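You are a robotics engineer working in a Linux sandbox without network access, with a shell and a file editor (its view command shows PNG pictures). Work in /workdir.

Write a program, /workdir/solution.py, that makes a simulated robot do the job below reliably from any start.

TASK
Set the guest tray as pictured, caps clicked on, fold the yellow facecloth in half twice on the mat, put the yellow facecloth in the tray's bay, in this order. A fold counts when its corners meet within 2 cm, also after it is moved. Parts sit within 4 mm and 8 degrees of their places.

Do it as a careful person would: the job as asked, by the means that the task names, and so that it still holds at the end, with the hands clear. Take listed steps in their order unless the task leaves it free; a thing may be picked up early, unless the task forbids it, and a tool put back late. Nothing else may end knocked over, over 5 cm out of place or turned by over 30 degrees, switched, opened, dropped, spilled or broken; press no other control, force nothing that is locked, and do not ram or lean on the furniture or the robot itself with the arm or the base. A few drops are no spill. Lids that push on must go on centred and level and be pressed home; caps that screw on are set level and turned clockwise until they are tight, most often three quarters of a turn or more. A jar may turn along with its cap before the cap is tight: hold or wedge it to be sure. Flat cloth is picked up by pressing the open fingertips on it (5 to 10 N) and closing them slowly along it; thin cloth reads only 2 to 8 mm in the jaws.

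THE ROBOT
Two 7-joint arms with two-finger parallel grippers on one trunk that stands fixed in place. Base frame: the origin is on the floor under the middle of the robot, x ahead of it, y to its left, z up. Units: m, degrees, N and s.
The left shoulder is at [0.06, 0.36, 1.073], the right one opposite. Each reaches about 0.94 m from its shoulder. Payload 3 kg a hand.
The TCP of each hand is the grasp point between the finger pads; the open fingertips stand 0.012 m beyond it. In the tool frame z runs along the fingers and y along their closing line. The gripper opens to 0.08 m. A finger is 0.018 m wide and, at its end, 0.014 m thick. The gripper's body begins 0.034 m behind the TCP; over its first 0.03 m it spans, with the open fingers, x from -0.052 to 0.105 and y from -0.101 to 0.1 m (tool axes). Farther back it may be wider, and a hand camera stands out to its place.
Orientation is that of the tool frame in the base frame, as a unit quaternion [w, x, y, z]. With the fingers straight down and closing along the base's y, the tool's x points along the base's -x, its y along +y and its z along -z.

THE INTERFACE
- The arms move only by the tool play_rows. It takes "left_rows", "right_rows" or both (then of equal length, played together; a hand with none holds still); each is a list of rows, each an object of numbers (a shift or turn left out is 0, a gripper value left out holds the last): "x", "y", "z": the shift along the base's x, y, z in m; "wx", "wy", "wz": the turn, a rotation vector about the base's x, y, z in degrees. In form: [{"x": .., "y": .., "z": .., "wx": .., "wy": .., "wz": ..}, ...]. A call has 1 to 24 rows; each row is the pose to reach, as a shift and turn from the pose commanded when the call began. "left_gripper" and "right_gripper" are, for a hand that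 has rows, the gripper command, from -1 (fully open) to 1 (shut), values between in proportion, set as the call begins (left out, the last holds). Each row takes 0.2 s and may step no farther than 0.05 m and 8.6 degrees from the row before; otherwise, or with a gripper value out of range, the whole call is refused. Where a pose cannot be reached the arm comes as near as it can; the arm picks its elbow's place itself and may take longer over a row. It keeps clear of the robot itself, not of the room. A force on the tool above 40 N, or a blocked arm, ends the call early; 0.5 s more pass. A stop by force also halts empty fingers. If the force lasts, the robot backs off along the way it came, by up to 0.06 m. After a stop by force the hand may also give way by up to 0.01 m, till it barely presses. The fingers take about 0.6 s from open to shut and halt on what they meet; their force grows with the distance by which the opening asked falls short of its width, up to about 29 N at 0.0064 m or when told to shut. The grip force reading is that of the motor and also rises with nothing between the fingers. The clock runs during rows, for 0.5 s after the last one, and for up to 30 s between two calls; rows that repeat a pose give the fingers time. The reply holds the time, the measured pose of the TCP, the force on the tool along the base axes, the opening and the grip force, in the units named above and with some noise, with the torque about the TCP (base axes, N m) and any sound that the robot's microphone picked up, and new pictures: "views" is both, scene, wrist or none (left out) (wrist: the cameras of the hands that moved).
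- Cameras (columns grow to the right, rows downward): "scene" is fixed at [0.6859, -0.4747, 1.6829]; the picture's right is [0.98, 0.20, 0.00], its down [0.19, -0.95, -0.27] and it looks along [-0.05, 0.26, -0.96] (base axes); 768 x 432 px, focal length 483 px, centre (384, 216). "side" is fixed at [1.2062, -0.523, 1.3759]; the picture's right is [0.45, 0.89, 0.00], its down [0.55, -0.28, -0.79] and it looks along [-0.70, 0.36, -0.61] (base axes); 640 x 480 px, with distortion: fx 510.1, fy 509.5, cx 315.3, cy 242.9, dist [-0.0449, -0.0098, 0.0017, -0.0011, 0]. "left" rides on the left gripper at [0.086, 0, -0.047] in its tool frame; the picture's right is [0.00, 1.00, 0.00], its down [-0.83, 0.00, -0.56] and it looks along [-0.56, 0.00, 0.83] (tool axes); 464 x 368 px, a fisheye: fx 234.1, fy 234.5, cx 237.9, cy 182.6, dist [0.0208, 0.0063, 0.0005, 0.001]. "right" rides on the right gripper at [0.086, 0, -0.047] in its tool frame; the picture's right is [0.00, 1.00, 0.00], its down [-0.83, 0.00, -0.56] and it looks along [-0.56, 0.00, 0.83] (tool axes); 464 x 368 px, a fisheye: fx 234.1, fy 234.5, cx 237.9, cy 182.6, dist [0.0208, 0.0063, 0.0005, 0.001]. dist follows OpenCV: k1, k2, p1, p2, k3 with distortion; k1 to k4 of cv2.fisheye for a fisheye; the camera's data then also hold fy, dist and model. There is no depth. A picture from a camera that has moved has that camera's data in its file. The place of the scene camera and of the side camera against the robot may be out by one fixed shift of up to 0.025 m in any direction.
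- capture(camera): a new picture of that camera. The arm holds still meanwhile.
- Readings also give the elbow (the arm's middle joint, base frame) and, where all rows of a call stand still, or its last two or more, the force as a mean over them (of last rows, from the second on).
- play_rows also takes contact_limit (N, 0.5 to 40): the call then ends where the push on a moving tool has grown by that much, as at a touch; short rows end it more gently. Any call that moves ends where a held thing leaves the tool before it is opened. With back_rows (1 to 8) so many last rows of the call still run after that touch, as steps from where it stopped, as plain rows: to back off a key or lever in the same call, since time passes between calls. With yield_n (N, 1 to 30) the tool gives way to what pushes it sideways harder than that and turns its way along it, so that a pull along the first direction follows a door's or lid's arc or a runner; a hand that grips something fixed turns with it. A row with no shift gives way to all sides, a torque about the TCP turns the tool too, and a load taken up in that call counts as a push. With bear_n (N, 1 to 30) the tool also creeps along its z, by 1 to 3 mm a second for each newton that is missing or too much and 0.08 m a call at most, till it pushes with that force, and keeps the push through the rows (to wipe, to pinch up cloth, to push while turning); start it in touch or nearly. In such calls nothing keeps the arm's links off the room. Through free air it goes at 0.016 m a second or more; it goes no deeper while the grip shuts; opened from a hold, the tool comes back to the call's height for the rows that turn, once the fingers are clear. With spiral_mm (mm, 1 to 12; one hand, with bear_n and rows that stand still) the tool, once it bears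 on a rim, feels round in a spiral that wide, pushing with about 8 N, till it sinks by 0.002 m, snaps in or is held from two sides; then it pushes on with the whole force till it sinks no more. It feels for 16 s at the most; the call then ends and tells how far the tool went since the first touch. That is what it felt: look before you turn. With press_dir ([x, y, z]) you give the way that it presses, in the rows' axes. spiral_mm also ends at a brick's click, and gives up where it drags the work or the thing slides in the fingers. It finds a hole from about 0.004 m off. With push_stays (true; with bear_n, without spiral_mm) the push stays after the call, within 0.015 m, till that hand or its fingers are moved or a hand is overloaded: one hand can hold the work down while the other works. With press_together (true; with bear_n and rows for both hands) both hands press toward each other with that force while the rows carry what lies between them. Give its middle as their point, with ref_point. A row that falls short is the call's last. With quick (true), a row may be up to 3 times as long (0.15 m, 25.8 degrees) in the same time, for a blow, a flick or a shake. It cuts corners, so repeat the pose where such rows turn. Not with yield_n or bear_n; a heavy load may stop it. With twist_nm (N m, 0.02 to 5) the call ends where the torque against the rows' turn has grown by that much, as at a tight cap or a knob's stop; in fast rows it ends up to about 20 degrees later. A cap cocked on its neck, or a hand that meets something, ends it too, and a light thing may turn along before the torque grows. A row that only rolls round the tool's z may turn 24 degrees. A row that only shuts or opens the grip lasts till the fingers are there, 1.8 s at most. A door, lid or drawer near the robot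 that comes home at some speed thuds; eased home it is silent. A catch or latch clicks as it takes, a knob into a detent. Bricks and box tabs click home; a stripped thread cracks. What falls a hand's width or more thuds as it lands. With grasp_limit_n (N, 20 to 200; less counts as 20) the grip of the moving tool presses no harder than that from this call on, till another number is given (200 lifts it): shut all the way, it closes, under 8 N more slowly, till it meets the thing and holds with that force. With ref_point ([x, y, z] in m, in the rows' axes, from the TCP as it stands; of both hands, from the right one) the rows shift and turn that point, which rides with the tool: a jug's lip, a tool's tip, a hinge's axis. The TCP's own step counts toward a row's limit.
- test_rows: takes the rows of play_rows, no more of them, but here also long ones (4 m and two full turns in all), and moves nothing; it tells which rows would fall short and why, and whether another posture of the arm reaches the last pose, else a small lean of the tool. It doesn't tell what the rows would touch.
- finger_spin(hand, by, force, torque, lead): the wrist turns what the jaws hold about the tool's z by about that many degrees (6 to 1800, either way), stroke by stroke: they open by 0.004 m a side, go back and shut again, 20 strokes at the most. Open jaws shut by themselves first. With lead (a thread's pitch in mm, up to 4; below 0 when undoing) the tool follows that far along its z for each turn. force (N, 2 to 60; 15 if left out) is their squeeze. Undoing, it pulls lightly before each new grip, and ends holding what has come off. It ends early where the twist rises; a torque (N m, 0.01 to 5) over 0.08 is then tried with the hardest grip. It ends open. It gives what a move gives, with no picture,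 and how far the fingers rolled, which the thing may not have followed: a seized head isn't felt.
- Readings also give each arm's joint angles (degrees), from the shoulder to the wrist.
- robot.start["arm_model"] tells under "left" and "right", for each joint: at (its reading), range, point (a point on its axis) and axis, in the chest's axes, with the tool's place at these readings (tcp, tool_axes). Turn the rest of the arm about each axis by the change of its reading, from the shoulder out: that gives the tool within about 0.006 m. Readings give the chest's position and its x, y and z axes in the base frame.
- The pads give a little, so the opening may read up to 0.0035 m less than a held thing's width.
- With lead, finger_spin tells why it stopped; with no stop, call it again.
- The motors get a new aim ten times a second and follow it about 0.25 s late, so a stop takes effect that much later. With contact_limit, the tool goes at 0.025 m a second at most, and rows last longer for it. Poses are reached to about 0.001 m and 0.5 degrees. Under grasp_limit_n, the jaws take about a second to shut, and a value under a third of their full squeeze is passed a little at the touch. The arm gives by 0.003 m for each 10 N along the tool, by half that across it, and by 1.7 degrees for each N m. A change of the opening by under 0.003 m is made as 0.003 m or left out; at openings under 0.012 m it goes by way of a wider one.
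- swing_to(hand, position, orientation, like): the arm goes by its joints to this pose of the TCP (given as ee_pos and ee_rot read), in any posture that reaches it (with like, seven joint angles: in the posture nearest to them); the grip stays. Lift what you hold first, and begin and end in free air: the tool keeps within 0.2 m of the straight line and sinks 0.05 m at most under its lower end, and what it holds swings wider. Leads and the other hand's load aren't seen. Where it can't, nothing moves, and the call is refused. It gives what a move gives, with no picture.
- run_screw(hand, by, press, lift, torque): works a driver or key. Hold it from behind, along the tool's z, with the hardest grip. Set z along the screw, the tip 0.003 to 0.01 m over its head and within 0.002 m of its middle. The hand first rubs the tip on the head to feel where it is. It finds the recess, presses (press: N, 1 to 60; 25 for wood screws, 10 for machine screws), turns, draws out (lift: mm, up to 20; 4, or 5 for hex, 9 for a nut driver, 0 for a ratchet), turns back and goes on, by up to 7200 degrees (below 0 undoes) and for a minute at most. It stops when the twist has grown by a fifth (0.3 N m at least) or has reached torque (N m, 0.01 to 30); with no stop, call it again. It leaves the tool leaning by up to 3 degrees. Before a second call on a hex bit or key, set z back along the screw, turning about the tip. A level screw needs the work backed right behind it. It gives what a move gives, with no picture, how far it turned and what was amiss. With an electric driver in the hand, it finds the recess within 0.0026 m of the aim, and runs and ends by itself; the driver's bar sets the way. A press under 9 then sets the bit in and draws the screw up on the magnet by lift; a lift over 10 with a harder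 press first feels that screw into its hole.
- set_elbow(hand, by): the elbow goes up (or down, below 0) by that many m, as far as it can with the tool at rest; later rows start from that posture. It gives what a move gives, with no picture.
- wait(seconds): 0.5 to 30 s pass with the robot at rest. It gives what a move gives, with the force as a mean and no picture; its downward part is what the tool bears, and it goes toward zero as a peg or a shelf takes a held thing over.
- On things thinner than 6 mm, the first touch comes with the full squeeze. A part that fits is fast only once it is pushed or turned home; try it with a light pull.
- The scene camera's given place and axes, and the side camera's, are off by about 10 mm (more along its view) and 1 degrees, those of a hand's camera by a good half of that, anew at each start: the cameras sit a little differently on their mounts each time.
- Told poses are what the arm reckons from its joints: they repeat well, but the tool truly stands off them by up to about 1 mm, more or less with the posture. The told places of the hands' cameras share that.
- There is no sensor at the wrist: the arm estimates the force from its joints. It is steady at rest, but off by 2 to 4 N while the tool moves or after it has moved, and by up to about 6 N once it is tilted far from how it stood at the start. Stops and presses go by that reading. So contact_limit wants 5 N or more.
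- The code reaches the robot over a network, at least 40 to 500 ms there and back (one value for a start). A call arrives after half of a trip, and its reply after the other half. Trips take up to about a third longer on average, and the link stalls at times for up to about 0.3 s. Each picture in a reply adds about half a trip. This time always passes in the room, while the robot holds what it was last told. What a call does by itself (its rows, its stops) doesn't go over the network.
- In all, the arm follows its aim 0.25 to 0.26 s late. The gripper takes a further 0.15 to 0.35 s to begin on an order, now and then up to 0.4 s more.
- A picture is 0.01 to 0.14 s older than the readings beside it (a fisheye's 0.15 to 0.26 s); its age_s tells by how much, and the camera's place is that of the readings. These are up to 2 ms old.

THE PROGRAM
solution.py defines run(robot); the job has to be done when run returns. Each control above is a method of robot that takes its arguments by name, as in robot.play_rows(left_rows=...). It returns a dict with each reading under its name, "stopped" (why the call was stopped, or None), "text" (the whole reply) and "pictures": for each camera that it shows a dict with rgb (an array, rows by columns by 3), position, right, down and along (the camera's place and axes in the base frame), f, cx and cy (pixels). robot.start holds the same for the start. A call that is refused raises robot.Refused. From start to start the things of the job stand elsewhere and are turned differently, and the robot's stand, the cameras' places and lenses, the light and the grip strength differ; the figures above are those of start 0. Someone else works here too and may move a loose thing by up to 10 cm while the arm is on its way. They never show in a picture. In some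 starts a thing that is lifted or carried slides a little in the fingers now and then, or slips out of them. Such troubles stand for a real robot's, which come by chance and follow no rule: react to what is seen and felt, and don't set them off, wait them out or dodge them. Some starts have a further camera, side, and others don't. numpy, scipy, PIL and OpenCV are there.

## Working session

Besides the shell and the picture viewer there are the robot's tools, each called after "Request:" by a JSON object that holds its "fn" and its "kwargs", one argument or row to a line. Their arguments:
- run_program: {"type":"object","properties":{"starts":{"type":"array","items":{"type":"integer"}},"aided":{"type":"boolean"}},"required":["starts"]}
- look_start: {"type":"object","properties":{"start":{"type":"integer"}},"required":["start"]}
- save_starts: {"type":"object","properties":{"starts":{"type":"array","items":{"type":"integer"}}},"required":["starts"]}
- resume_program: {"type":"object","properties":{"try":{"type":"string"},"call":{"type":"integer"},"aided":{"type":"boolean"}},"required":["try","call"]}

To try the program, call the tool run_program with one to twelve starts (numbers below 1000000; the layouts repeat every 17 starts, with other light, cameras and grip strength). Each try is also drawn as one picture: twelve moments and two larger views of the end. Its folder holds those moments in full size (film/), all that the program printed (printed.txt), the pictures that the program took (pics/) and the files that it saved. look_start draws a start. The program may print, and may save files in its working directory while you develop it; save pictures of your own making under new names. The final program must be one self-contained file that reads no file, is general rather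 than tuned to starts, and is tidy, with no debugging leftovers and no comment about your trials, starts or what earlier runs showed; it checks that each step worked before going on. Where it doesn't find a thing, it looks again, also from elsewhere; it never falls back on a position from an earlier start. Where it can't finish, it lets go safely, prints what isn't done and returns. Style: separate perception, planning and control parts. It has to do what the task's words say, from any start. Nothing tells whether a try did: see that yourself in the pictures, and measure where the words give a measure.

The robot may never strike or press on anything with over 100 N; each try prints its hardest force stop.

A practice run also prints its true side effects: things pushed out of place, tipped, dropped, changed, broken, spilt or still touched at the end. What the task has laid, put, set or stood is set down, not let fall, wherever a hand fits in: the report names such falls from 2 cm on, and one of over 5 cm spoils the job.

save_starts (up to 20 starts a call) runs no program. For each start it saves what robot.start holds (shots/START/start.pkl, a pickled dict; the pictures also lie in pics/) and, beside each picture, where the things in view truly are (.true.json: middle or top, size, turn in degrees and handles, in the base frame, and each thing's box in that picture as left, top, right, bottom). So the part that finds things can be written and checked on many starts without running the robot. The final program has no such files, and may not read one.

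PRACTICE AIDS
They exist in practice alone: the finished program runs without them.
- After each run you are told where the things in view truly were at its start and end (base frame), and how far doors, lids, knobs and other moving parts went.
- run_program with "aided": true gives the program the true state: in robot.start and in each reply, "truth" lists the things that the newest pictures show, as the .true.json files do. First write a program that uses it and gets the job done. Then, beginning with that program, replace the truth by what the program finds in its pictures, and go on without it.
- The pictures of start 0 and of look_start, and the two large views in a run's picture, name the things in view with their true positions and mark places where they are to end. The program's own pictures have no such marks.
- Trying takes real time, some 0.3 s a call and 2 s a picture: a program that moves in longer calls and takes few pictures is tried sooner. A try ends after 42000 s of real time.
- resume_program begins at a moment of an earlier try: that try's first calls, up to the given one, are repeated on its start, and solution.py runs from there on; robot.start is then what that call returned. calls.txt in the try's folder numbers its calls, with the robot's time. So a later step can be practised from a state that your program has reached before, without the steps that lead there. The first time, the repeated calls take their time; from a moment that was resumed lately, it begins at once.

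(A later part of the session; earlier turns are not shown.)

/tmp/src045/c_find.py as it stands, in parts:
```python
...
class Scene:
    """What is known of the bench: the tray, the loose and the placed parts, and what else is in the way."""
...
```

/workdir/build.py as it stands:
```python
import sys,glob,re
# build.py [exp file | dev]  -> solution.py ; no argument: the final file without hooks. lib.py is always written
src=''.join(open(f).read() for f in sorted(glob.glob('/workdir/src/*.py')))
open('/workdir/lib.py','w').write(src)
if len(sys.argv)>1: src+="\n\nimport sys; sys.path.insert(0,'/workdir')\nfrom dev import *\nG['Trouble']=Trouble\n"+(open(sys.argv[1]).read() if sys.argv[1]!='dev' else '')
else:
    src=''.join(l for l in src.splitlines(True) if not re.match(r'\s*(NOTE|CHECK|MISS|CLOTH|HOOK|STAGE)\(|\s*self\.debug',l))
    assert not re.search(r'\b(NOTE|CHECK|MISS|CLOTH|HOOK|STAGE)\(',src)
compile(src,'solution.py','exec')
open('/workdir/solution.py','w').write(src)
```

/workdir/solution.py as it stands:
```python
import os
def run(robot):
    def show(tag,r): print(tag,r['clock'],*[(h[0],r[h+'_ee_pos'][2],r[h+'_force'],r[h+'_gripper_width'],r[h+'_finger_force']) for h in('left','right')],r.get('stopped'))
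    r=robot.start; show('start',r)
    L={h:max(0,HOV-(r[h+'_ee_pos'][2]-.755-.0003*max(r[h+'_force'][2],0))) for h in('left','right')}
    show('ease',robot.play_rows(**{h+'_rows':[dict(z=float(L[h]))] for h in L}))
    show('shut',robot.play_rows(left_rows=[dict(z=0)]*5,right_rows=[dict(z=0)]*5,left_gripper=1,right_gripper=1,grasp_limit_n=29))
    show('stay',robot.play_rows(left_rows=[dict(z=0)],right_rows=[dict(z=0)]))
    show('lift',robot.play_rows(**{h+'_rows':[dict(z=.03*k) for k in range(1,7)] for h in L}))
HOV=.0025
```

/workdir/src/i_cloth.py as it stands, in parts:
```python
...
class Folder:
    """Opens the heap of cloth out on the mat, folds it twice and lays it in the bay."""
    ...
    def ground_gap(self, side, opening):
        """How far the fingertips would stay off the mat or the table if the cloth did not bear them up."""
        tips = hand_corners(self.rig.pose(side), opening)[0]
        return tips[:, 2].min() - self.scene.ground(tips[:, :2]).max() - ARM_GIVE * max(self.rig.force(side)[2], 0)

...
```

```bash
cd /workdir && python build.py && awk '/^# Perception: the cloth/{exit} {print}' solution.py | head -450
```

```text
"""Set the guest tray, fold the facecloth twice on the mat and lay it in the tray's bay.

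Everything is reckoned in the bench frame: its origin is on the table top under the middle
of the mat, x runs toward the tray, y toward the instruction board and z up. A hand's pose
is the vector (x, y, z, yaw, pitch, roll) in metres and degrees. At yaw 0 the jaws close
along y and the hand camera looks toward +x; pitch leans the fingers toward the yaw.
"""
from collections import defaultdict
from contextlib import suppress
from dataclasses import dataclass
from functools import cached_property
from itertools import product

import cv2
import numpy as np
from scipy import ndimage, optimize
from scipy.spatial.transform import Rotation


# ======================================================================================
# Geometry
# ======================================================================================

FINGERS_DOWN = np.diag([-1.0, 1.0, -1.0])


class Trouble(Exception):
    """A step could not be done."""


def wrap(angle, near=0.0, period=360.0):
    """The equivalent of an angle that lies nearest to another."""
    return (angle - near + period / 2) % period - period / 2 + near


def heading(vector):
    return float(np.degrees(np.arctan2(vector[1], vector[0])))


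def direction(degrees):
    return np.array([np.cos(np.radians(degrees)), np.sin(np.radians(degrees))]).T


def length(vector):
    return float(np.linalg.norm(vector))


def distance_to_segment(points, start, end):
    shares = np.clip((points - start) @ (end - start) / length(end - start) ** 2, 0, 1)
    return np.linalg.norm(start + np.multiply.outer(shares, end - start) - points, axis=-1)


def with_height(xy, z):
    return np.insert(np.asarray(xy, float), 2, z, axis=-1)


def pose(xy, z, yaw, pitch=0.0, roll=0.0):
    return np.array([xy[0], xy[1], z, yaw, pitch, roll], float)


def raised(hand_pose, by):
    return hand_pose + [0, 0, by, 0, 0, 0]


def at_height(hand_pose, z):
    return raised(hand_pose, z - hand_pose[2])


def steps_between(start, goal, step=0.04, turn=7.5):
    """How many rows a straight move takes."""
    change = goal - start
    return max(1, int(np.ceil(max(length(change[:3]) / step, np.abs(change[3:]).sum() / turn))))


def line(start, goal, count):
    return [start + (goal - start) * (k + 1) / count for k in range(count)]


@dataclass
class Frame:
    """A rigid transform; calling it maps points from the frame into its parent."""
    origin: np.ndarray
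    axes: np.ndarray

    @staticmethod
    def level(x, y, z, yaw):
        return Frame(np.array([x, y, z], float), Rotation.from_euler("z", yaw, degrees=True).as_matrix())

    @staticmethod
    def of_hand(hand_pose):
        yaw, pitch, roll = hand_pose[3:]
        turn = Rotation.from_euler("ZYX", [yaw, -pitch, roll], degrees=True).as_matrix()
        return Frame(np.array(hand_pose[:3], float), turn @ FINGERS_DOWN)

    @staticmethod
    def of_step(step):
        """From a shift and a rotation vector in radians."""
        return Frame(np.array(step[:3], float), Rotation.from_rotvec(step[3:6]).as_matrix())

    def __call__(self, points):
        return np.asarray(points, float) @ self.axes.T + self.origin

    def __matmul__(self, other):
        return Frame(self(other.origin), self.axes @ other.axes)

    def inverse(self):
        return Frame(-self.origin @ self.axes, self.axes.T)

    def local(self, points):
        return (np.asarray(points, float) - self.origin) @ self.axes

    @property
    def xy(self):
        return self.origin[:2]

    @property
    def yaw(self):
        return heading(self.axes[:, 0])

    @property
    def tilt(self):
        return float(np.degrees(np.arccos(np.clip(self.axes[2, 2], -1, 1))))

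    def hand_pose(self, near_yaw):
        yaw, pitch, roll = Rotation.from_matrix(self.axes @ FINGERS_DOWN).as_euler("ZYX", degrees=True)
        return np.array([*self.origin, wrap(yaw, near_yaw), -pitch, roll])


def rectangle(half_x, half_y, z, centre=(0.0, 0.0)):
    return np.array([[centre[0] + a * half_x, centre[1] + b * half_y, z]
                     for a, b in ((1, 1), (-1, 1), (-1, -1), (1, -1))])


def circle(radius, z, centre=(0.0, 0.0), count=36):
    angles = np.linspace(0, 2 * np.pi, count, endpoint=False)
    return np.column_stack([centre[0] + radius * np.cos(angles), centre[1] + radius * np.sin(angles), np.full(count, z)])


def rounded(half_x, half_y, radius, z):
    """A rectangle with round corners."""
    quarter = np.linspace(0, 90, 5)
    return np.array([corner + [*radius * direction(90 * k + angle), 0]
                     for k, corner in enumerate(rectangle(half_x - radius, half_y - radius, z)) for angle in quarter])


def resample(loop, spacing, measure=None):
    """Evenly spaced points along a closed line; the spacing is taken on its image, if one is given."""
    measure = loop if measure is None else measure
    run = np.r_[0, np.cumsum(np.linalg.norm(np.roll(measure, -1, 0) - measure, axis=1))]
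    marks = np.linspace(0, run[-1], int(np.clip(run[-1] / spacing, 12, 400)), endpoint=False)
    return np.column_stack([np.interp(marks, run, column) for column in np.vstack([loop, loop[:1]]).T])


# ======================================================================================
# The things of the job: their sizes, colours and places in the picture
# ======================================================================================

TABLE_HEIGHT = 0.74
TABLE_END, TABLE_FRONT = -0.182, -0.208
MAT_HALF, MAT_TOP = np.array([0.148, 0.158]), 0.003

# The instruction board leans back behind the tray.
BOARD_SPAN, BOARD_FOOT, BOARD_LEAN, BOARD_LENGTH = (-0.005, 0.45), 0.184, 29.0, 0.32

# Colours are (ln R/G, ln G/B), taken against the grey of the table.
COLOURS = {"mat": (-0.19, 0.11), "wood": (0.155, 0.32), "yellow": (0.27, 0.95), "teal": (-0.85, -0.01),
           "pink": (0.46, -0.17), "cream": (0.04, 0.135), "orange": (0.55, 0.7), "blue": (-0.27, -0.38),
           "green": (-0.2, 0.27), "brown": (0.22, 0.17)}

# The tray's frame lies under the middle of its bay.
TRAY_BESIDE_MAT = np.array([0.27, 0.08])
TRAY_ENDS, TRAY_HALF_WIDTH, TRAY_FLOOR, TRAY_WALL = (-0.085, 0.255), 0.084, 0.008, 0.021
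TRAY_FEET, TRAY_HOLDERS = (-0.06, 0.235), (0.16, 0.0, TRAY_WALL)
SOCKETS = [(0.1093 + 0.04065 * k, 0.05) for k in range(4)]
DISH_FRAME, POT_RING = (0.1338, -0.0396), (0.2163, -0.0396)
TRAY_RIMS = ([resample(rectangle(0.085, TRAY_HALF_WIDTH, TRAY_WALL, (x, 0)), 0.005) for x in (0.0, 0.17)]
             + [resample(rectangle(0.0375, 0.0275, 0.0135, DISH_FRAME), 0.004), circle(0.025, 0.0185, POT_RING)]
             + [circle(0.018, 0.026, centre) for centre in SOCKETS])


@dataclass(frozen=True, eq=False)
class Shape:
    """A kind of part. Its frame lies under its middle, with x along its longer side.

    A label hides the colour between two heights; sure is the share of outline that identifies it.
    """
    half: tuple
    height: float
    solids: tuple
    is_round: bool = False
    hollow: bool = False
    label: tuple = None
    sure: float = 0.7

    @property
    def radius(self):
        return self.half[0] if self.is_round else float(np.hypot(*self.half))

    def width_at(self, height):
        """The width of the round solid that begins nearest below that height."""
        return 2 * max(ring[:, 0].max() for ring in [rings for rings in self.solids if rings[0][0, 2] <= height][-1])

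    @cached_property
    def skin(self):
        """Points all over its outside."""
        points = []
        for rings in self.solids:
            for low, high in zip(rings, rings[1:]):
                for share in np.linspace(0, 1, 2 + int((high[0, 2] - low[0, 2]) / 0.006)):
                    points.append(resample(low + share * (high - low), 0.004))
        return np.vstack(points + [resample(self.solids[-1][-1] * [0.5, 0.5, 1], 0.006)])


def turned_shape(*solids, **traits):
    rings = tuple(tuple(circle(radius, z) for radius, z in profile) for profile in solids)
    radius = max(radius for profile in solids for radius, _ in profile)
    return Shape((radius, radius), solids[-1][-1][1], rings, is_round=True, **traits)


def block_shape(half, height, corner, bevel=0.0, **traits):
    levels = ((bevel, 0.0), (0.0, bevel), (0.0, height - bevel), (bevel, height))
    rings = tuple(rounded(half[0] - inset, half[1] - inset, corner - inset, z) for inset, z in levels)
    return Shape(half, height, (rings,), **traits)


BOTTLE = turned_shape([(0.013, 0.0), (0.015, 0.004), (0.015, 0.061), (0.009, 0.068)],
                      [(0.0075, 0.068), (0.0075, 0.08)], label=(0.02, 0.054), sure=0.45)
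CAP = turned_shape([(0.012, 0.0), (0.012, 0.017)])
POT = turned_shape([(0.022, 0.0), (0.022, 0.046)], hollow=True, sure=0.45)
LID = turned_shape([(0.018, 0.0), (0.018, 0.008)], [(0.023, 0.008), (0.023, 0.018)])
DISH = block_shape((0.035, 0.025), 0.019, 0.004, hollow=True, sure=0.85)
REST = block_shape((0.031, 0.021), 0.012, 0.001)
SOAP = block_shape((0.025, 0.016), 0.018, 0.005, bevel=0.003)
DISH_RIM = resample(rounded(0.0335, 0.0235, 0.003, DISH.height), 0.003)


@dataclass(frozen=True, eq=False)
class Part:
    """A part, and its place in the tray's frame: where it stands and on which other part."""
    name: str
    shape: Shape
    colour: str
    place: tuple
    base: "Part" = None


def kit():
    """The parts in the order of the instruction sheet."""
    colours = ("teal", "pink", "cream", "orange")
    bottles = [Part(f"{c} bottle", BOTTLE, c, (*xy, TRAY_FLOOR)) for c, xy in zip(colours, SOCKETS)]
    caps = [Part(f"{b.colour} cap", CAP, b.colour, (*b.place[:2], TRAY_FLOOR + 0.068), b) for b in bottles]
    dish = Part("soap dish", DISH, None, (*DISH_FRAME, TRAY_FLOOR))
    rest = Part("soap rest", REST, "brown", (*DISH_FRAME, TRAY_FLOOR + 0.004), dish)
    soap = Part("soap", SOAP, "green", (*DISH_FRAME, TRAY_FLOOR + 0.016), dish)
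    pot = Part("cotton pot", POT, "blue", (*POT_RING, TRAY_FLOOR))
    lid = Part("pot lid", LID, "wood", (*POT_RING, TRAY_FLOOR + 0.039), pot)
    return [*bottles, *caps, dish, rest, soap, pot, lid]


KIT = kit()


# ======================================================================================
# Perception: pictures
# ======================================================================================

class View:
    """A picture with its lens, its camera's frame and the camera's idea of grey."""

    def __init__(self, picture, bench, mount=None, grey=None):
        self.rgb = picture["rgb"]
        self.focal = np.array([picture["f"], picture.get("fy", picture["f"])])
        self.centre = np.array([picture["cx"], picture["cy"]]) - 0.5
        self.fisheye = picture.get("model") == "fisheye"
        self.dist = picture.get("dist")
        axes = Rotation.from_matrix(np.column_stack([picture[k] for k in ("right", "down", "along")]))
        self.told = Frame(np.array(picture["position"], float), axes.as_matrix())
        self.place(bench, mount)
        logs = np.log(cv2.GaussianBlur(self.rgb.astype(np.float32), (0, 0), 0.8) + 4)
        self.light = logs.mean(2)
        self.chroma = logs[..., :2] - logs[..., 1:]
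        self.grey = self._commonest_bright_colour() if grey is None else grey
        self._likeness = {}

    def _commonest_bright_colour(self):
        colours = self.chroma[self.light > np.percentile(self.light, 60)][::7]
        grey = np.median(colours, axis=0)
        for radius in (0.2, 0.1, 0.05):
            near = np.linalg.norm(colours - grey, axis=1) < radius
            grey = np.median(colours[near], axis=0) if near.any() else grey
        return grey

    def place(self, bench, mount=None):
        """Put the camera into the bench frame, corrected by the error of its mount."""
        self.frame = bench.inverse() @ self.told
        if mount is not None:
            self.frame = self.frame @ mount

    def project(self, points):
        local = self.frame.local(points)
        xy, depth = local[..., :2], local[..., 2:]
        if self.fisheye:
            radius = np.maximum(np.linalg.norm(xy, axis=-1, keepdims=True), 1e-9)
            angle = np.arctan2(radius, depth)
            xy = xy / radius * angle * np.polyval([*self.dist[::-1], 1.0], angle ** 2)
        else:
            xy = xy / np.maximum(depth, 1e-6)
            if self.dist is not None:
                square = np.minimum(np.sum(xy ** 2, axis=-1, keepdims=True), 2.0)
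                xy = xy * np.polyval([self.dist[4], self.dist[1], self.dist[0], 1.0], square)
        return xy * self.focal + self.centre

    def shows(self, points, margin=3):
        pixels = self.project(points)
        inside = np.all((pixels > margin) & (pixels < np.array(self.rgb.shape[1::-1]) - 1 - margin), axis=-1)
        return inside & (np.linalg.norm(pixels - self.centre, axis=-1) < self.focal[0] * 1.05)

    def sample(self, image, pixels, outside=np.nan):
        """Values of a one-channel image at fractional pixels."""
        return ndimage.map_coordinates(image, [pixels[..., 1], pixels[..., 0]], order=1, cval=outside)

    def likeness(self, colour):
        """How much each pixel is of that colour, from 0 to 1; shade makes no difference."""
        if colour not in self._likeness:
            wanted = np.array(COLOURS[colour], np.float32)
            size = length(wanted)
            tint = self.chroma - self.grey
            if colour == "yellow":
                burnt_out = cv2.GaussianBlur(self.rgb[..., 0], (0, 0), 0.8) > 248
                tint[..., 0] = np.where(burnt_out, np.maximum(tint[..., 0], tint[..., 1] * wanted[0] / wanted[1]), tint[..., 0])
            along = tint @ wanted / size ** 2
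            aside = tint @ (wanted[::-1] * [1, -1]) / size
            too_strong = np.clip(along - (1.35 if size < 0.6 else 2.0), 0, None) / 0.5
            hue = np.exp(-(aside / (0.035 + 0.2 * size)) ** 4 - too_strong ** 2)
            likeness = np.clip(along / 0.85, 0, 1) * hue * (self.light > 3.0)
            if colour == "cream":
                glare = np.clip((cv2.GaussianBlur(self.rgb.max(2), (0, 0), 0.8) - 244.0) / 8, 0, 1)
                likeness = np.maximum(likeness, glare * (self.light > 5.3))
            self._likeness[colour] = likeness.astype(np.float32)
        return self._likeness[colour]

    @cached_property
    def ridges(self):
        """Thin bright lines, such as the tops of walls."""
        return 10 * (cv2.GaussianBlur(self.light, (0, 0), 0.6) - cv2.GaussianBlur(self.light, (0, 0), 3.0))

    @cached_property
    def white_ridges(self):
        return self.ridges * np.exp(-(np.linalg.norm(self.chroma - self.grey, axis=2) / 0.17) ** 4)


class Chart:
    """A grid of cells over a level area: rows run along y, columns along x."""

    def __init__(self, low, high, cell):
        self.low, self.cell = np.array(low, float), cell
        self.xy = np.stack(np.meshgrid(*(np.arange(a, b, cell) for a, b in zip(low, high))), axis=-1)

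    def points(self, z):
        return np.dstack([self.xy, np.full(self.xy.shape[:2], z)])

    def of(self, view, image, z):
        """The image as seen from straight above, for things at that height."""
        pixels = view.project(self.points(z)).astype(np.float32)
        return cv2.remap(image.astype(np.float32), pixels[..., 0], pixels[..., 1], cv2.INTER_LINEAR)

    def stencil(self, weights, span, yaw):
        """A filter whose weights(x, y) are given in a turned frame."""
        marks = np.arange(-int(span / self.cell), int(span / self.cell) + 1) * self.cell
        x, y = np.meshgrid(marks, marks)
        c, s = direction(yaw)
        return weights(c * x + s * y, c * y - s * x).astype(np.float32)

    def matches(self, layers, span, yaws, count, apart):
        """The best (score, xy, yaw) of laying stencils on maps; layers lists (map, weights)."""
        scores = np.array([sum(cv2.filter2D(chart, -1, self.stencil(weights, span, yaw), borderType=cv2.BORDER_CONSTANT)
                               for chart, weights in layers) for yaw in yaws])
        best, found = scores.max(0), []
        for _ in range(count):
            cell = np.unravel_index(np.argmax(best), best.shape)
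            found.append((float(best[cell]), self.xy[cell], yaws[np.argmax(scores[:, cell[0], cell[1]])]))
            best[np.linalg.norm(self.xy - self.xy[cell], axis=-1) < apart] = -np.inf
        return found


def box_distance(x, y, half):
    """How far points lie outside a rectangle; negative within."""
    return np.maximum(np.abs(x) - half[0], np.abs(y) - half[1])


def contrast(inside, outside):
    """Weights that take the mean over one region less the mean over another."""
    return inside / max(inside.sum(), 1) - outside / max(outside.sum(), 1)


def trace_edge(view, image, loop, reach, ridge=False):
    """Look across a closed line for the step down from its inside to its outside, or for a ridge.

    Returns the line's points, its outward normals in the picture, the pixels of the steps and
    whether there is a clear one.
    """
    pixels = view.project(loop)
    tangent = np.roll(pixels, -1, 0) - np.roll(pixels, 1, 0)
    normals = tangent[:, ::-1] * [1, -1] / np.maximum(np.linalg.norm(tangent, axis=1, keepdims=True), 1e-9)
    normals *= np.sign(np.sum((pixels - pixels.mean(0)) * normals))
    offsets = np.arange(-reach - 1.5, reach + 1.51, 0.5)
    profiles = view.sample(image, pixels[:, None] + normals[:, None] * offsets[:, None])
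    slopes = np.nan_to_num(profiles[:, 2:-2] if ridge else profiles[:, :-4] - profiles[:, 4:])
    best = np.argmax(slopes[:, 1:-1], axis=1) + 1
    before, peak, after = (slopes[np.arange(len(loop)), best + k] for k in (-1, 0, 1))
    shift = offsets[best + 2] + 0.25 * (before - after) / np.minimum(before - 2 * peak + after, -1e-9)
    clear = (peak >= before) & (peak >= after) & (peak > 0.22)
    return loop, normals, pixels + normals * np.where(clear, shift, 0)[:, None], clear


def fit_edges(trace, project, spread, reaches, slack=0.0):
    """Fit parameters so that a model's lines fall on the edges in the pictures.

    trace(parameters, reach) gives what trace_edge does for each picture, and
    project(parameters, k, points) the pixels of those points in picture k. The parameters start
    from zero and are held there loosely by spread. Blur may swell or shrink an outline by up to
    slack pixels. Returns the parameters and the share of the lines that fits.
    """
    spread = np.array(spread, float)
    free = np.flatnonzero(spread)
    values, swell = np.zeros(len(spread)), 0.0
    for reach in reaches:
        traced = trace(values, reach)
        clear = np.concatenate([entry[3] for entry in traced])

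        def misses(trial):
            return np.concatenate([np.sum((project(trial, k, points) - edges) * normals, axis=1)
                                   for k, (points, normals, edges, _) in enumerate(traced)])

        miss = misses(values)
        slopes = np.column_stack([(misses(values + 1e-3 * step) - miss) / 1e-3 for step in np.diag(spread)[free]])
        change = np.zeros(len(free))
        for _ in range(8):
            left = miss + slopes @ change
            trust = clear / (1 + ((left + swell) / (0.35 * reach)) ** 2)
            swell = np.clip(-trust @ left / (trust.sum() + 5), -slack, slack)
            system = slopes.T @ (slopes * trust[:, None]) + np.eye(len(free))
            change = -np.linalg.solve(system, slopes.T @ (trust * (miss + swell)) + values[free] / spread[free])
        values[free] += change * spread[free]
    return values, float(np.sum(clear & (np.abs(misses(values) + swell) < 1.2)) / max(len(clear), 1))


# ======================================================================================
# Perception: the mat, the tray and the parts
# ======================================================================================
```

```bash
cd /workdir && cat src/g_worker.py src/h_tray.py | grep -v -E '^\s*(NOTE|CHECK|MISS|CLOTH|HOOK|STAGE)\('
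```

```text
# ======================================================================================
# Control: getting about the bench
# ======================================================================================

HAND = "right"
LEFT_REST = np.array([0.32, 0.4, 1.13])
SURVEYS = ((170, -0.1), (10, -0.06), (110, 0.02))


def find_mat(rig):
    """Set the rig's bench frame roughly, from the cameras that overlook the table."""
    cameras = ["scene"]
    for retreat in (0.0, 0.1, 0.1):
        if retreat:
            rig.move_both({side: [rig.pose(side) + [-retreat / 2, outward * retreat, retreat, 0, 0, 0]]
                           for side, outward in (("left", 1), ("right", -1))})
            cameras = list(rig.robot.start["pictures"])
        if bench := find_bench([rig.look(camera) for camera in cameras]):
            rig.bench = bench
            return
    raise Trouble("the mat and the tray were not found")


def left_rest(rig):
    rest = rig.bench.local(LEFT_REST)
    return pose(rest, rest[2], heading(rest - rig.shoulder("left")))


def rest_left_arm(rig):
    now = rig.pose("left")
    rig.move("left", at_height(now, max(now[2], OVER_BOARD)), left_rest(rig))
    if rig.is_twisted("left"):
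        rig.untwist("left")
        rig.move("left", left_rest(rig))
    rig.straighten("left")


def calibrate_hand_camera(rig):
    """Look at the mat from all sides, to learn its exact place and how the camera sits on the hand."""
    rig.move(HAND, at_height(rig.pose(HAND), max(rig.pose(HAND)[2], 0.24)))
    views = []
    for _ in range(3):
        arm, corner = Arm(rig.shoulder(HAND)), MAT_HALF * [1, -1]
        for hand_pose in [arm.looking_at((0, 0), 0.27, -60, -30),
                          *(pose(corner, 0.125, arm.outward(corner) + turn) for turn in (-40, 50, 140)),
                          arm.looking_at((0.06, 0), 0.25, 170, -25), arm.looking_at((0, 0), 0.28, 50, -25)]:
            height = max(hand_pose[2], rig.pose(HAND)[2])
            rig.move(HAND, at_height(rig.pose(HAND), height), at_height(hand_pose, height), hand_pose, opening=FULL_OPENING, hold=1)
            views.append(rig.look(HAND))
        rig.greys[HAND] = np.median([view.grey for view in views], axis=0)
        for view in views:
            view.grey = rig.greys[HAND]
        rig.bench, rig.mounts[HAND], share = calibrate(views, rig.bench, (45, 30, 20, 12, 6, 3, 2, 2), rig.mounts.get(HAND))
        if share > 0.45:
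            return
    raise Trouble("the mat's edge was not seen clearly enough to measure by")


class Worker:
    """The right arm at the bench: it travels over what stands there, and looks.

    Its load is the part that it holds, with that part's frame in the tool.
    """

    def __init__(self, rig):
        self.rig, self.scene = rig, Scene()
        self.arm = Arm(rig.shoulder(HAND))
        self.planner = Planner(self.scene, self.arm)
        self.load = None

    @property
    def pose(self):
        return self.rig.pose(HAND)

    def go(self, goal, opening=None):
        """Travel to a pose in free air, by way of a higher one if the way is blocked. Returns why it stopped, or None."""
        wound = self.arm.wound(goal)
        goal = goal if wound is None else wound
        stopped = None
        for _ in range(2):
            if self.load is None and (stopped or self.rig.is_twisted(HAND)):
                self.rig.untwist(HAND)
            elif stopped:
                self.rise(0.05)
            route = self.planner.route(self.pose, goal, max(opening or 0, self.rig.width(HAND)), self.load)
            stopped = self.rig.move(HAND, *route, opening=None if self.load else opening, step=0.028 if self.load else 0.04, hold=1)
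            if not stopped or "left the tool" in stopped:
                break
        return stopped

    def rise(self, by):
        return self.rig.move(HAND, self.arm.within_reach(raised(self.pose, by)), step=0.025, hold=1)

    def lower(self, target, limit=8):
        """Go straight down to a pose, or until something is touched. Returns the height left."""
        target = np.array([*target[:3], wrap(target[3], self.pose[3]), *target[4:]])
        if length((target - self.pose)[:2]) > 0.002 or np.abs(target - self.pose)[3:].max() > 1.5:
            self.rig.move(HAND, at_height(target, self.pose[2]), step=0.02)
        self.rig.move(HAND, target, step=0.02, contact_limit=limit)
        return self.pose[2] - target[2]

    def look(self):
        return self.rig.look(HAND)

    def look_down(self, xy, height, turn=170, pitch=-34):
        """A picture of a spot, with the hand turned by that much from the way the arm reaches."""
        hand_pose = self.arm.looking_at(xy, height, turn, pitch)
        if self.scene.tray is None:
            self.rig.move(HAND, hand_pose, hold=1)
        else:
            self.go(hand_pose, FULL_OPENING)
        return self.look()

    def look_overhead(self, xy, height, yaw):
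        self.go(self.arm.within_reach(overhead(xy, height, yaw)), FULL_OPENING)
        return self.look()

    def survey(self, turn, y):
        """Look over the whole bench for the tray and the upright parts. Returns the pictures."""
        views = [self.look_down((x, y), 0.27, turn, -34 if turn > 90 else -15) for x in (0.08, 0.2, 0.33, 0.46)]
        expected = self.scene.tray.xy if self.scene.tray else TRAY_BESIDE_MAT
        if any(self.scene.see_tray(view) for view in sorted(views, key=lambda view: abs(view.frame.xy[0] - expected[0] - 0.085))):
            self.scene.survey(views)
            views.append(self.find_tray())
        return views

    def find_all(self):
        """Survey the bench until the tray and all the parts are seen, from other sides if need be."""
        for turn, y in SURVEYS:
            self.survey(turn, y)
            if len(self.scene.loose) == len(KIT):
                break
        if self.scene.tray is None:
            raise Trouble("the tray was not found")

    def find(self, part, near=None):
        """Look for a part that may lie anyhow: first round a spot, then all over the bench. Tells whether it was found."""
        self.scene.forget(part)
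        if near is not None:
            self.scene.see_changes(view := self.look_down(near, 0.3))
            if self.pick_out(part, [view]):
                return True
        return any(self.pick_out(part, self.survey(turn, y)) for turn, y in SURVEYS)

    def pick_out(self, part, views):
        """Look from three sides at the spots where these pictures hint at a part. Tells whether it was found."""
        for xy in self.scene.suspects(views, part)[:2]:
            close = [self.look_down(xy, 0.2, turn, pitch) for turn, pitch in ((175, -8), (55, -4), (-65, -4))]
            if self.scene.see_tumbled(close, part, xy):
                return True
        return False

    def look_at_tray(self, turn, height=0.24):
        """A picture from straight above the tray's holders if the tray is found in it, else None."""
        spot = self.scene.tray(TRAY_HOLDERS)[:2]
        view = self.look_overhead(spot, height, self.arm.outward(spot) + turn)
        return view if self.scene.see_tray(view) else None

    def find_tray(self):
        """Locate the tray from straight above, following it if it has been moved. Returns the picture."""
        for height in (0.24, 0.24, 0.36, 0.24):
            spot = self.scene.tray(TRAY_HOLDERS)[:2]
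            is_far = self.arm.stretch(overhead(spot, height, self.arm.outward(spot) + WORKING_TURN)) > FULL_STRETCH
            view = self.look_at_tray(170 if is_far else WORKING_TURN, height)
            if view and length(self.scene.tray(TRAY_HOLDERS)[:2] - spot) < 0.03:
                return view
        raise Trouble("the tray was not found")

    def true_up_camera(self):
        """Look at a cap and at the tray from three sides each, to take the last error out of the camera's mount."""
        caps = [part for part in self.scene.loose if part.shape is CAP]
        on_cap, on_tray = [], []
        for cap in sorted(caps, key=lambda part: (part.colour == "cream", self.scene.loose[part].xy[0]))[:1]:
            for turn in (WORKING_TURN - 110, WORKING_TURN, WORKING_TURN + 110):
                xy = self.scene.loose[cap].xy
                self.go(pose(xy, HOVER + 0.025, self.arm.outward(xy) + turn), FULL_OPENING)
                if self.scene.see_part(view := self.look(), cap):
                    on_cap.append((view.frame, self.scene.loose[cap]([0, 0, CAP.height / 2])))
        for turn in (WORKING_TURN + 110, WORKING_TURN - 90, WORKING_TURN):
            if view := self.look_at_tray(turn):
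                on_tray.append((view.frame, self.scene.tray(TRAY_HOLDERS)))
        self.rig.mounts[HAND] = true_up(self.rig.mounts[HAND], [on_cap, on_tray])
        self.find_tray()

    def find_cloth(self):
        for xy, height, turn in (((0, -0.03), 0.34, 60), ((0.08, -0.03), 0.4, 0), ((0.25, -0.05), 0.36, 150)):
            if self.scene.see_cloth(self.look_down(xy, height, turn, -28)):
                return
        raise Trouble("the cloth was not found")


# ======================================================================================
# The job: setting the tray
# ======================================================================================

TRAY_ON_MAT, TRAY_PLAY = Frame.level(-0.068, 0.078, MAT_TOP, 0), 0.01
ENTRY = {BOTTLE: 0.018, CAP: 0.012, POT: 0.0105, LID: 0.007, DISH: 0.0055, REST: 0.015, SOAP: 0.004}
INSIDE = {BOTTLE: 0.014, CAP: 0.008, POT: 0.007, LID: 0.004, DISH: 0.003, REST: 0.0115, SOAP: 0.012}
HOME_PRESS, PAD_GIVE = 28, 0.0045


class TraySetter:
    """Slides the tray onto the mat, where all its places are in reach, fills it and slides it back."""

    def __init__(self, worker):
        self.worker, self.rig, self.scene, self.planner = worker, worker.rig, worker.scene, worker.planner

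    def set_tray(self):
        """Returns the parts that are not in their places at the end."""
        self.worker.find_all()
        home = self.scene.tray
        for attempt in range(2):
            self.fetch_tray()
            if attempt == 0:
                self.worker.true_up_camera()
            self.fill_tray()
            self.slide_tray(home, 0.006)
            if self.missing() or self.is_undisturbed():
                break
        return self.missing()

    def missing(self):
        return [part for part in KIT if part not in self.scene.placed]

    def is_undisturbed(self):
        """Look at the placed parts once more."""
        view = self.worker.find_tray()
        for part in KIT:
            if part.shape in (DISH, SOAP):
                self.scene.see_placed(view, part, 0.001)
        return not self.missing()

    def fetch_tray(self):
        self.park_cloth()
        for _ in range(4):
            in_lane = [part for part, frame in self.scene.loose.items()
                       if frame.xy[1] + part.shape.radius > LANE_EDGE + 0.01 and not self.scene.over_tray(frame.xy)]
            moves = [move for part in in_lane for move in self.planner.aside(part, lambda xy: xy[1] > LANE_EDGE - 0.04)]
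            if not moves:
                break
            self.make(moves[0])
        self.slide_tray(TRAY_ON_MAT, TRAY_PLAY)

    def fill_tray(self):
        """Keep working at the first part on the sheet for which something can be done."""
        for looks in (1, 2):
            moves_left, looks_left = dict.fromkeys(KIT, 14), dict.fromkeys(KIT, looks)
            while any(self.work_at(part, moves_left, looks_left) for part in self.due()):
                pass

    def due(self):
        """The missing parts that have none missing beneath them."""
        missing = self.missing()
        return [part for k, part in enumerate(missing) if all(other.place[:2] != part.place[:2] for other in missing[:k])]

    def work_at(self, part, moves_left, looks_left):
        """Make the moves that bring a part to its place, or look for it anew if there are none. Tells whether anything was done."""
        before = moves_left[part] + looks_left[part]
        while moves_left[part] and (moves := self.moves_for(part)):
            moves_left[part] -= 1
            self.make(moves[0])
        if looks_left[part] and moves_left[part] + looks_left[part] == before:
            looks_left[part] -= 1
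            self.worker.find(part)
        return moves_left[part] + looks_left[part] < before

    def moves_for(self, part):
        """The moves toward a part's place; a tray that has been shifted is first slid back to where its places are in reach."""
        self.slide_tray(TRAY_ON_MAT, TRAY_PLAY)
        return self.planner.toward_place(part) if part in self.scene.loose else []

    def park_cloth(self):
        """Move the heap of cloth to the front of the mat, and turn over what still reaches into the tray's way."""
        for attempt in range(8):
            self.worker.find_cloth()
            cloth = self.scene.cloth[:, :2]
            in_lane = cloth[cloth[:, 1] > LANE_EDGE]
            if len(in_lane) < 3:
                return
            if attempt == 0 or len(in_lane) > len(cloth) / 4:
                self.shift_cloth(*self.planner.parking(cloth), 0.06)
            else:
                tip = cloth[np.linalg.norm(cloth - in_lane[np.argmax(in_lane[:, 1])], axis=1) < 0.04].mean(0)
                goal = np.array([np.clip(cloth[:, 0].mean(), -0.08, 0.02), TABLE_FRONT + 0.07])
                self.shift_cloth(*(Frame.level(*xy, 0, heading(goal - tip) + 90) for xy in (tip, goal)), 0.11)
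        raise Trouble("the cloth could not be cleared out of the tray's way")

    def shift_cloth(self, start, goal, arch):
        self.worker.go(pose(start.xy, 0.09, start.yaw), FULL_OPENING)
        self.worker.lower(pose(start.xy, 0.018, start.yaw), 14)
        self.rig.grip([HAND], 0.006)
        if not self.rig.holds_something(HAND):
            self.rig.grip([HAND])
        lifted, end = at_height(self.worker.pose, 0.06), pose(goal.xy, 0.06, self.worker.pose[3] + wrap(goal.yaw - start.yaw))
        self.rig.move(HAND, lifted, at_height((lifted + end) / 2, arch), end, step=0.025)
        self.worker.lower(at_height(end, 0.024))
        self.rig.grip([HAND], 0.07)
        self.worker.rise(0.08)

    def slide_tray(self, goal, tolerance):
        """Draw the tray by its near wall, lifted over the mat's edge, while its far end slides."""
        for _ in range(5):
            error = goal.inverse() @ self.scene.tray
            if length(error.xy) < tolerance and abs(error.yaw) < 300 * tolerance:
                return
            start, end = (pose(frame([TRAY_ENDS[0], 0, 0]), frame.origin[2] + 0.0222, frame.yaw + 90) for frame in (self.scene.tray, goal))
            self.worker.go(raised(start, 0.05), 0.03)
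            if self.worker.lower(start, 10) < 0.003:
                self.rig.grip([HAND])
                if self.rig.width(HAND) > 0.002:
                    lift = [0, 0, 0.014, 0, 0, 2.4]
                    self.rig.move(HAND, start + lift, step=0.008) or self.rig.move(HAND, end + lift, step=0.02, contact_limit=20)
                    self.rig.move(HAND, pose(self.worker.pose, end[2], self.worker.pose[3]), step=0.006, contact_limit=14)
                    self.scene.expect_tray(self.worker.pose[:2] - TRAY_ENDS[0] * direction(goal.yaw), goal.yaw)
                self.rig.grip([HAND], 0.03)
            self.worker.rise(0.06)
            self.worker.find_tray()
        raise Trouble("the tray could not be slid")

    def make(self, move):
        """Carry out a move as far as it goes; the scene tells how it has ended."""
        if self.take(move):
            self.insert(move) if move.final else self.set_aside(move)

    def take(self, move):
        """Have a close look at a part and grip it. Tells whether it is held."""
        part, grasp = move.part, move.grasp
        expected = self.scene.frames()[part]
        self.scene.forget(part)
        self.scene.loose[part] = expected
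        self.worker.go(raised(grasp.on(expected), HOVER), grasp.opening)
        view = self.worker.look()
        self.scene.see_changes(view)
        if not self.scene.see_part(view, part):
            self.worker.find(part, expected.xy)
            return False
        change = expected.inverse() @ self.scene.loose[part]
        if length(change.origin) > 0.008 or max(abs(change.yaw), change.tilt) > 6:
            return False
        target = grasp.on(self.scene.loose[part])
        if self.worker.lower(target, 10) < (0.003 if move.final else 0.005):
            self.rig.grip([HAND])
            if self.holds(grasp, 0.0025 if grasp.fitting else PAD_GIVE):
                off = self.rig.frame(HAND).local(target[:3]) * [1, 0, 1]
                self.worker.load = part, Frame(off, np.eye(3)) @ grasp.held()
                self.scene.forget(part)
                return True
            self.rig.grip([HAND], grasp.opening)
        self.planner.misses[grasp].append(expected.xy)
        self.worker.rise(HOVER)
        self.worker.find(part, expected.xy)
        return False

    def holds(self, grasp, give=PAD_GIVE):
        return max(grasp.width - give, 0.0008) < self.rig.width(HAND) < grasp.width + 0.003

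    def hand_for(self, frame):
        """The pose of the hand that puts its load at that frame."""
        return (frame @ self.worker.load[1].inverse()).hand_pose(self.worker.pose[3])

    def carry(self, move, frame, height):
        """Bring the held part so high over a frame. Tells whether it is still held; one that is sliding out is set down there."""
        self.worker.go(raised(self.hand_for(frame), height))
        if self.holds(move.grasp):
            return True
        if self.rig.holds_something(HAND):
            self.worker.lower(self.hand_for(frame), 7)
        self.let_go(move)
        self.worker.find(move.part, self.worker.pose[:2])
        return False

    def let_go(self, move):
        """Open a little and rise; a finger that opens wide tends to draw the soap along."""
        self.rig.grip([HAND], move.grasp.width + (0.003 if move.part.shape is SOAP else 0.007))
        self.worker.load = None
        self.worker.rise(0.045)

    def set_aside(self, move):
        if self.carry(move, move.goal, 0.022):
            self.worker.lower(raised(self.hand_for(move.goal), -0.002), 7)
            self.scene.loose[move.part] = move.goal
            self.let_go(move)
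            if move.grasp.end_pitch is not None:
                self.worker.find(move.part, move.goal.xy)

    def insert(self, move):
        """Put a held part into its place and see that it sits there; if it will not go in, put it down to be gripped anew."""
        part, snaps = move.part, self.rig.snaps
        turn = self.scene.place_of(part).inverse() @ move.goal
        for attempt in range(3):
            place = self.scene.place_of(part) @ turn
            if not self.carry(move, place, ENTRY[part.shape] + 0.022):
                return
            if (attempt or self.scene.tray_stays(self.worker.look())) and self.seat(move, place):
                self.let_go(move)
                return self.click_on(part, snaps) if part.shape is CAP else self.inspect(part)
            if self.holds(move.grasp) and attempt < 2:
                self.worker.find_tray()
        in_bay = Move(part, move.grasp, self.scene.tray @ Frame.level(0, 0, TRAY_FLOOR, turn.yaw), False)
        self.set_aside(self.planner.resting(part, move.grasp, place) or in_bay)

    def seat(self, move, place):
        """Lower a held part into its holder, feeling for the way in if it meets the rim. Tells whether it went in."""
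        shape, target = move.part.shape, self.hand_for(place)
        gap = self.worker.lower(raised(target, -0.002), 7) - 0.002
        if gap > INSIDE[shape] and self.holds(move.grasp):
            self.rig.stay([HAND], 3, bear_n=9, spiral_mm=4)
            gap = self.worker.pose[2] - target[2]
        if gap <= INSIDE[shape] and shape in (CAP, LID):
            self.rig.stay([HAND], 8, bear_n=HOME_PRESS)
            gap = self.worker.pose[2] - target[2]
        return -0.012 < gap <= INSIDE[shape]

    def click_on(self, cap, snaps):
        """A cap is in place once a further click has been heard; if none has, press it with the shut fingertips."""
        place = self.scene.place_of(cap)
        if self.rig.snaps == snaps:
            top = place([0, 0, CAP.height + FINGERTIP])
            self.rig.grip([HAND])
            self.worker.lower(pose(top, top[2], self.worker.pose[3]), 7)
            self.rig.stay([HAND], 10, bear_n=30)
            self.worker.rise(0.03)
        if self.rig.snaps > snaps:
            self.scene.placed[cap] = self.scene.tray.inverse() @ place
        self.worker.find_tray()

    def inspect(self, part):
        """Look whether a part sits in its place: from above, and if it does not show there, from two sides."""
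        self.scene.see_placed(self.worker.find_tray(), part)
        for turn in (WORKING_TURN, WORKING_TURN + 60):
            if part not in self.scene.frames():
                top = self.scene.place_of(part)([0, 0, part.shape.height + HOVER])
                self.worker.go(pose(top, top[2], self.worker.arm.outward(top) + turn), FULL_OPENING)
                self.scene.see_placed(self.worker.look(), part)
```

```bash
cd /workdir && cat > unused.py <<'E'
import ast,re,collections
s=open('solution.py').read(); t=ast.parse(s)
cnt=collections.Counter(re.findall(r'[A-Za-z_]\w*',s))
defs=set()
for n in ast.walk(t):
    if isinstance(n,(ast.FunctionDef,ast.ClassDef)): defs.add(n.name)
    if isinstance(n,ast.Name) and isinstance(n.ctx,ast.Store): defs.add(n.id)
    if isinstance(n,ast.arg): defs.add(n.arg)
    if isinstance(n,ast.alias): defs.add(n.asname or n.name)
print('once',[d for d in defs if cnt[d]==1])
import builtins
print('undefined',{n.id for n in ast.walk(t) if isinstance(n,ast.Name) and n.id not in defs and not hasattr(builtins,n.id)})
for f in ast.walk(t):
    if isinstance(f,ast.FunctionDef):
        st={n.id for n in ast.walk(f) if isinstance(n,ast.Name) and isinstance(n.ctx,ast.Store)}|{a.arg for a in f.args.args}
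        ld={n.id for n in ast.walk(f) if isinstance(n,ast.Name) and isinstance(n.ctx,ast.Load)}
        if st-ld-{'_','self'}: print(f.name,st-ld-{'_','self'})
print(max(map(len,s.splitlines())),len(s.splitlines()),re.findall(r'truth|open\(|print\(',s))
E
python unused.py; ./py - <<'E'
import solution as S,numpy as np,types
class R:
    def pose(s,side): return S.pose((0,-.17),.018,60,-10)
    def force(s,side): return np.array([0,0,8.])
f=types.SimpleNamespace(rig=R(),scene=S.Scene())
print(S.Folder.ground_gap(f,'right',.044))
E
cp solution.py /tmp/final048.py
```

```text
once ['__matmul__', '__call__']
undefined {'trouble'}
146 2577 ['print(', 'print(']
-0.0007805266351488724
```

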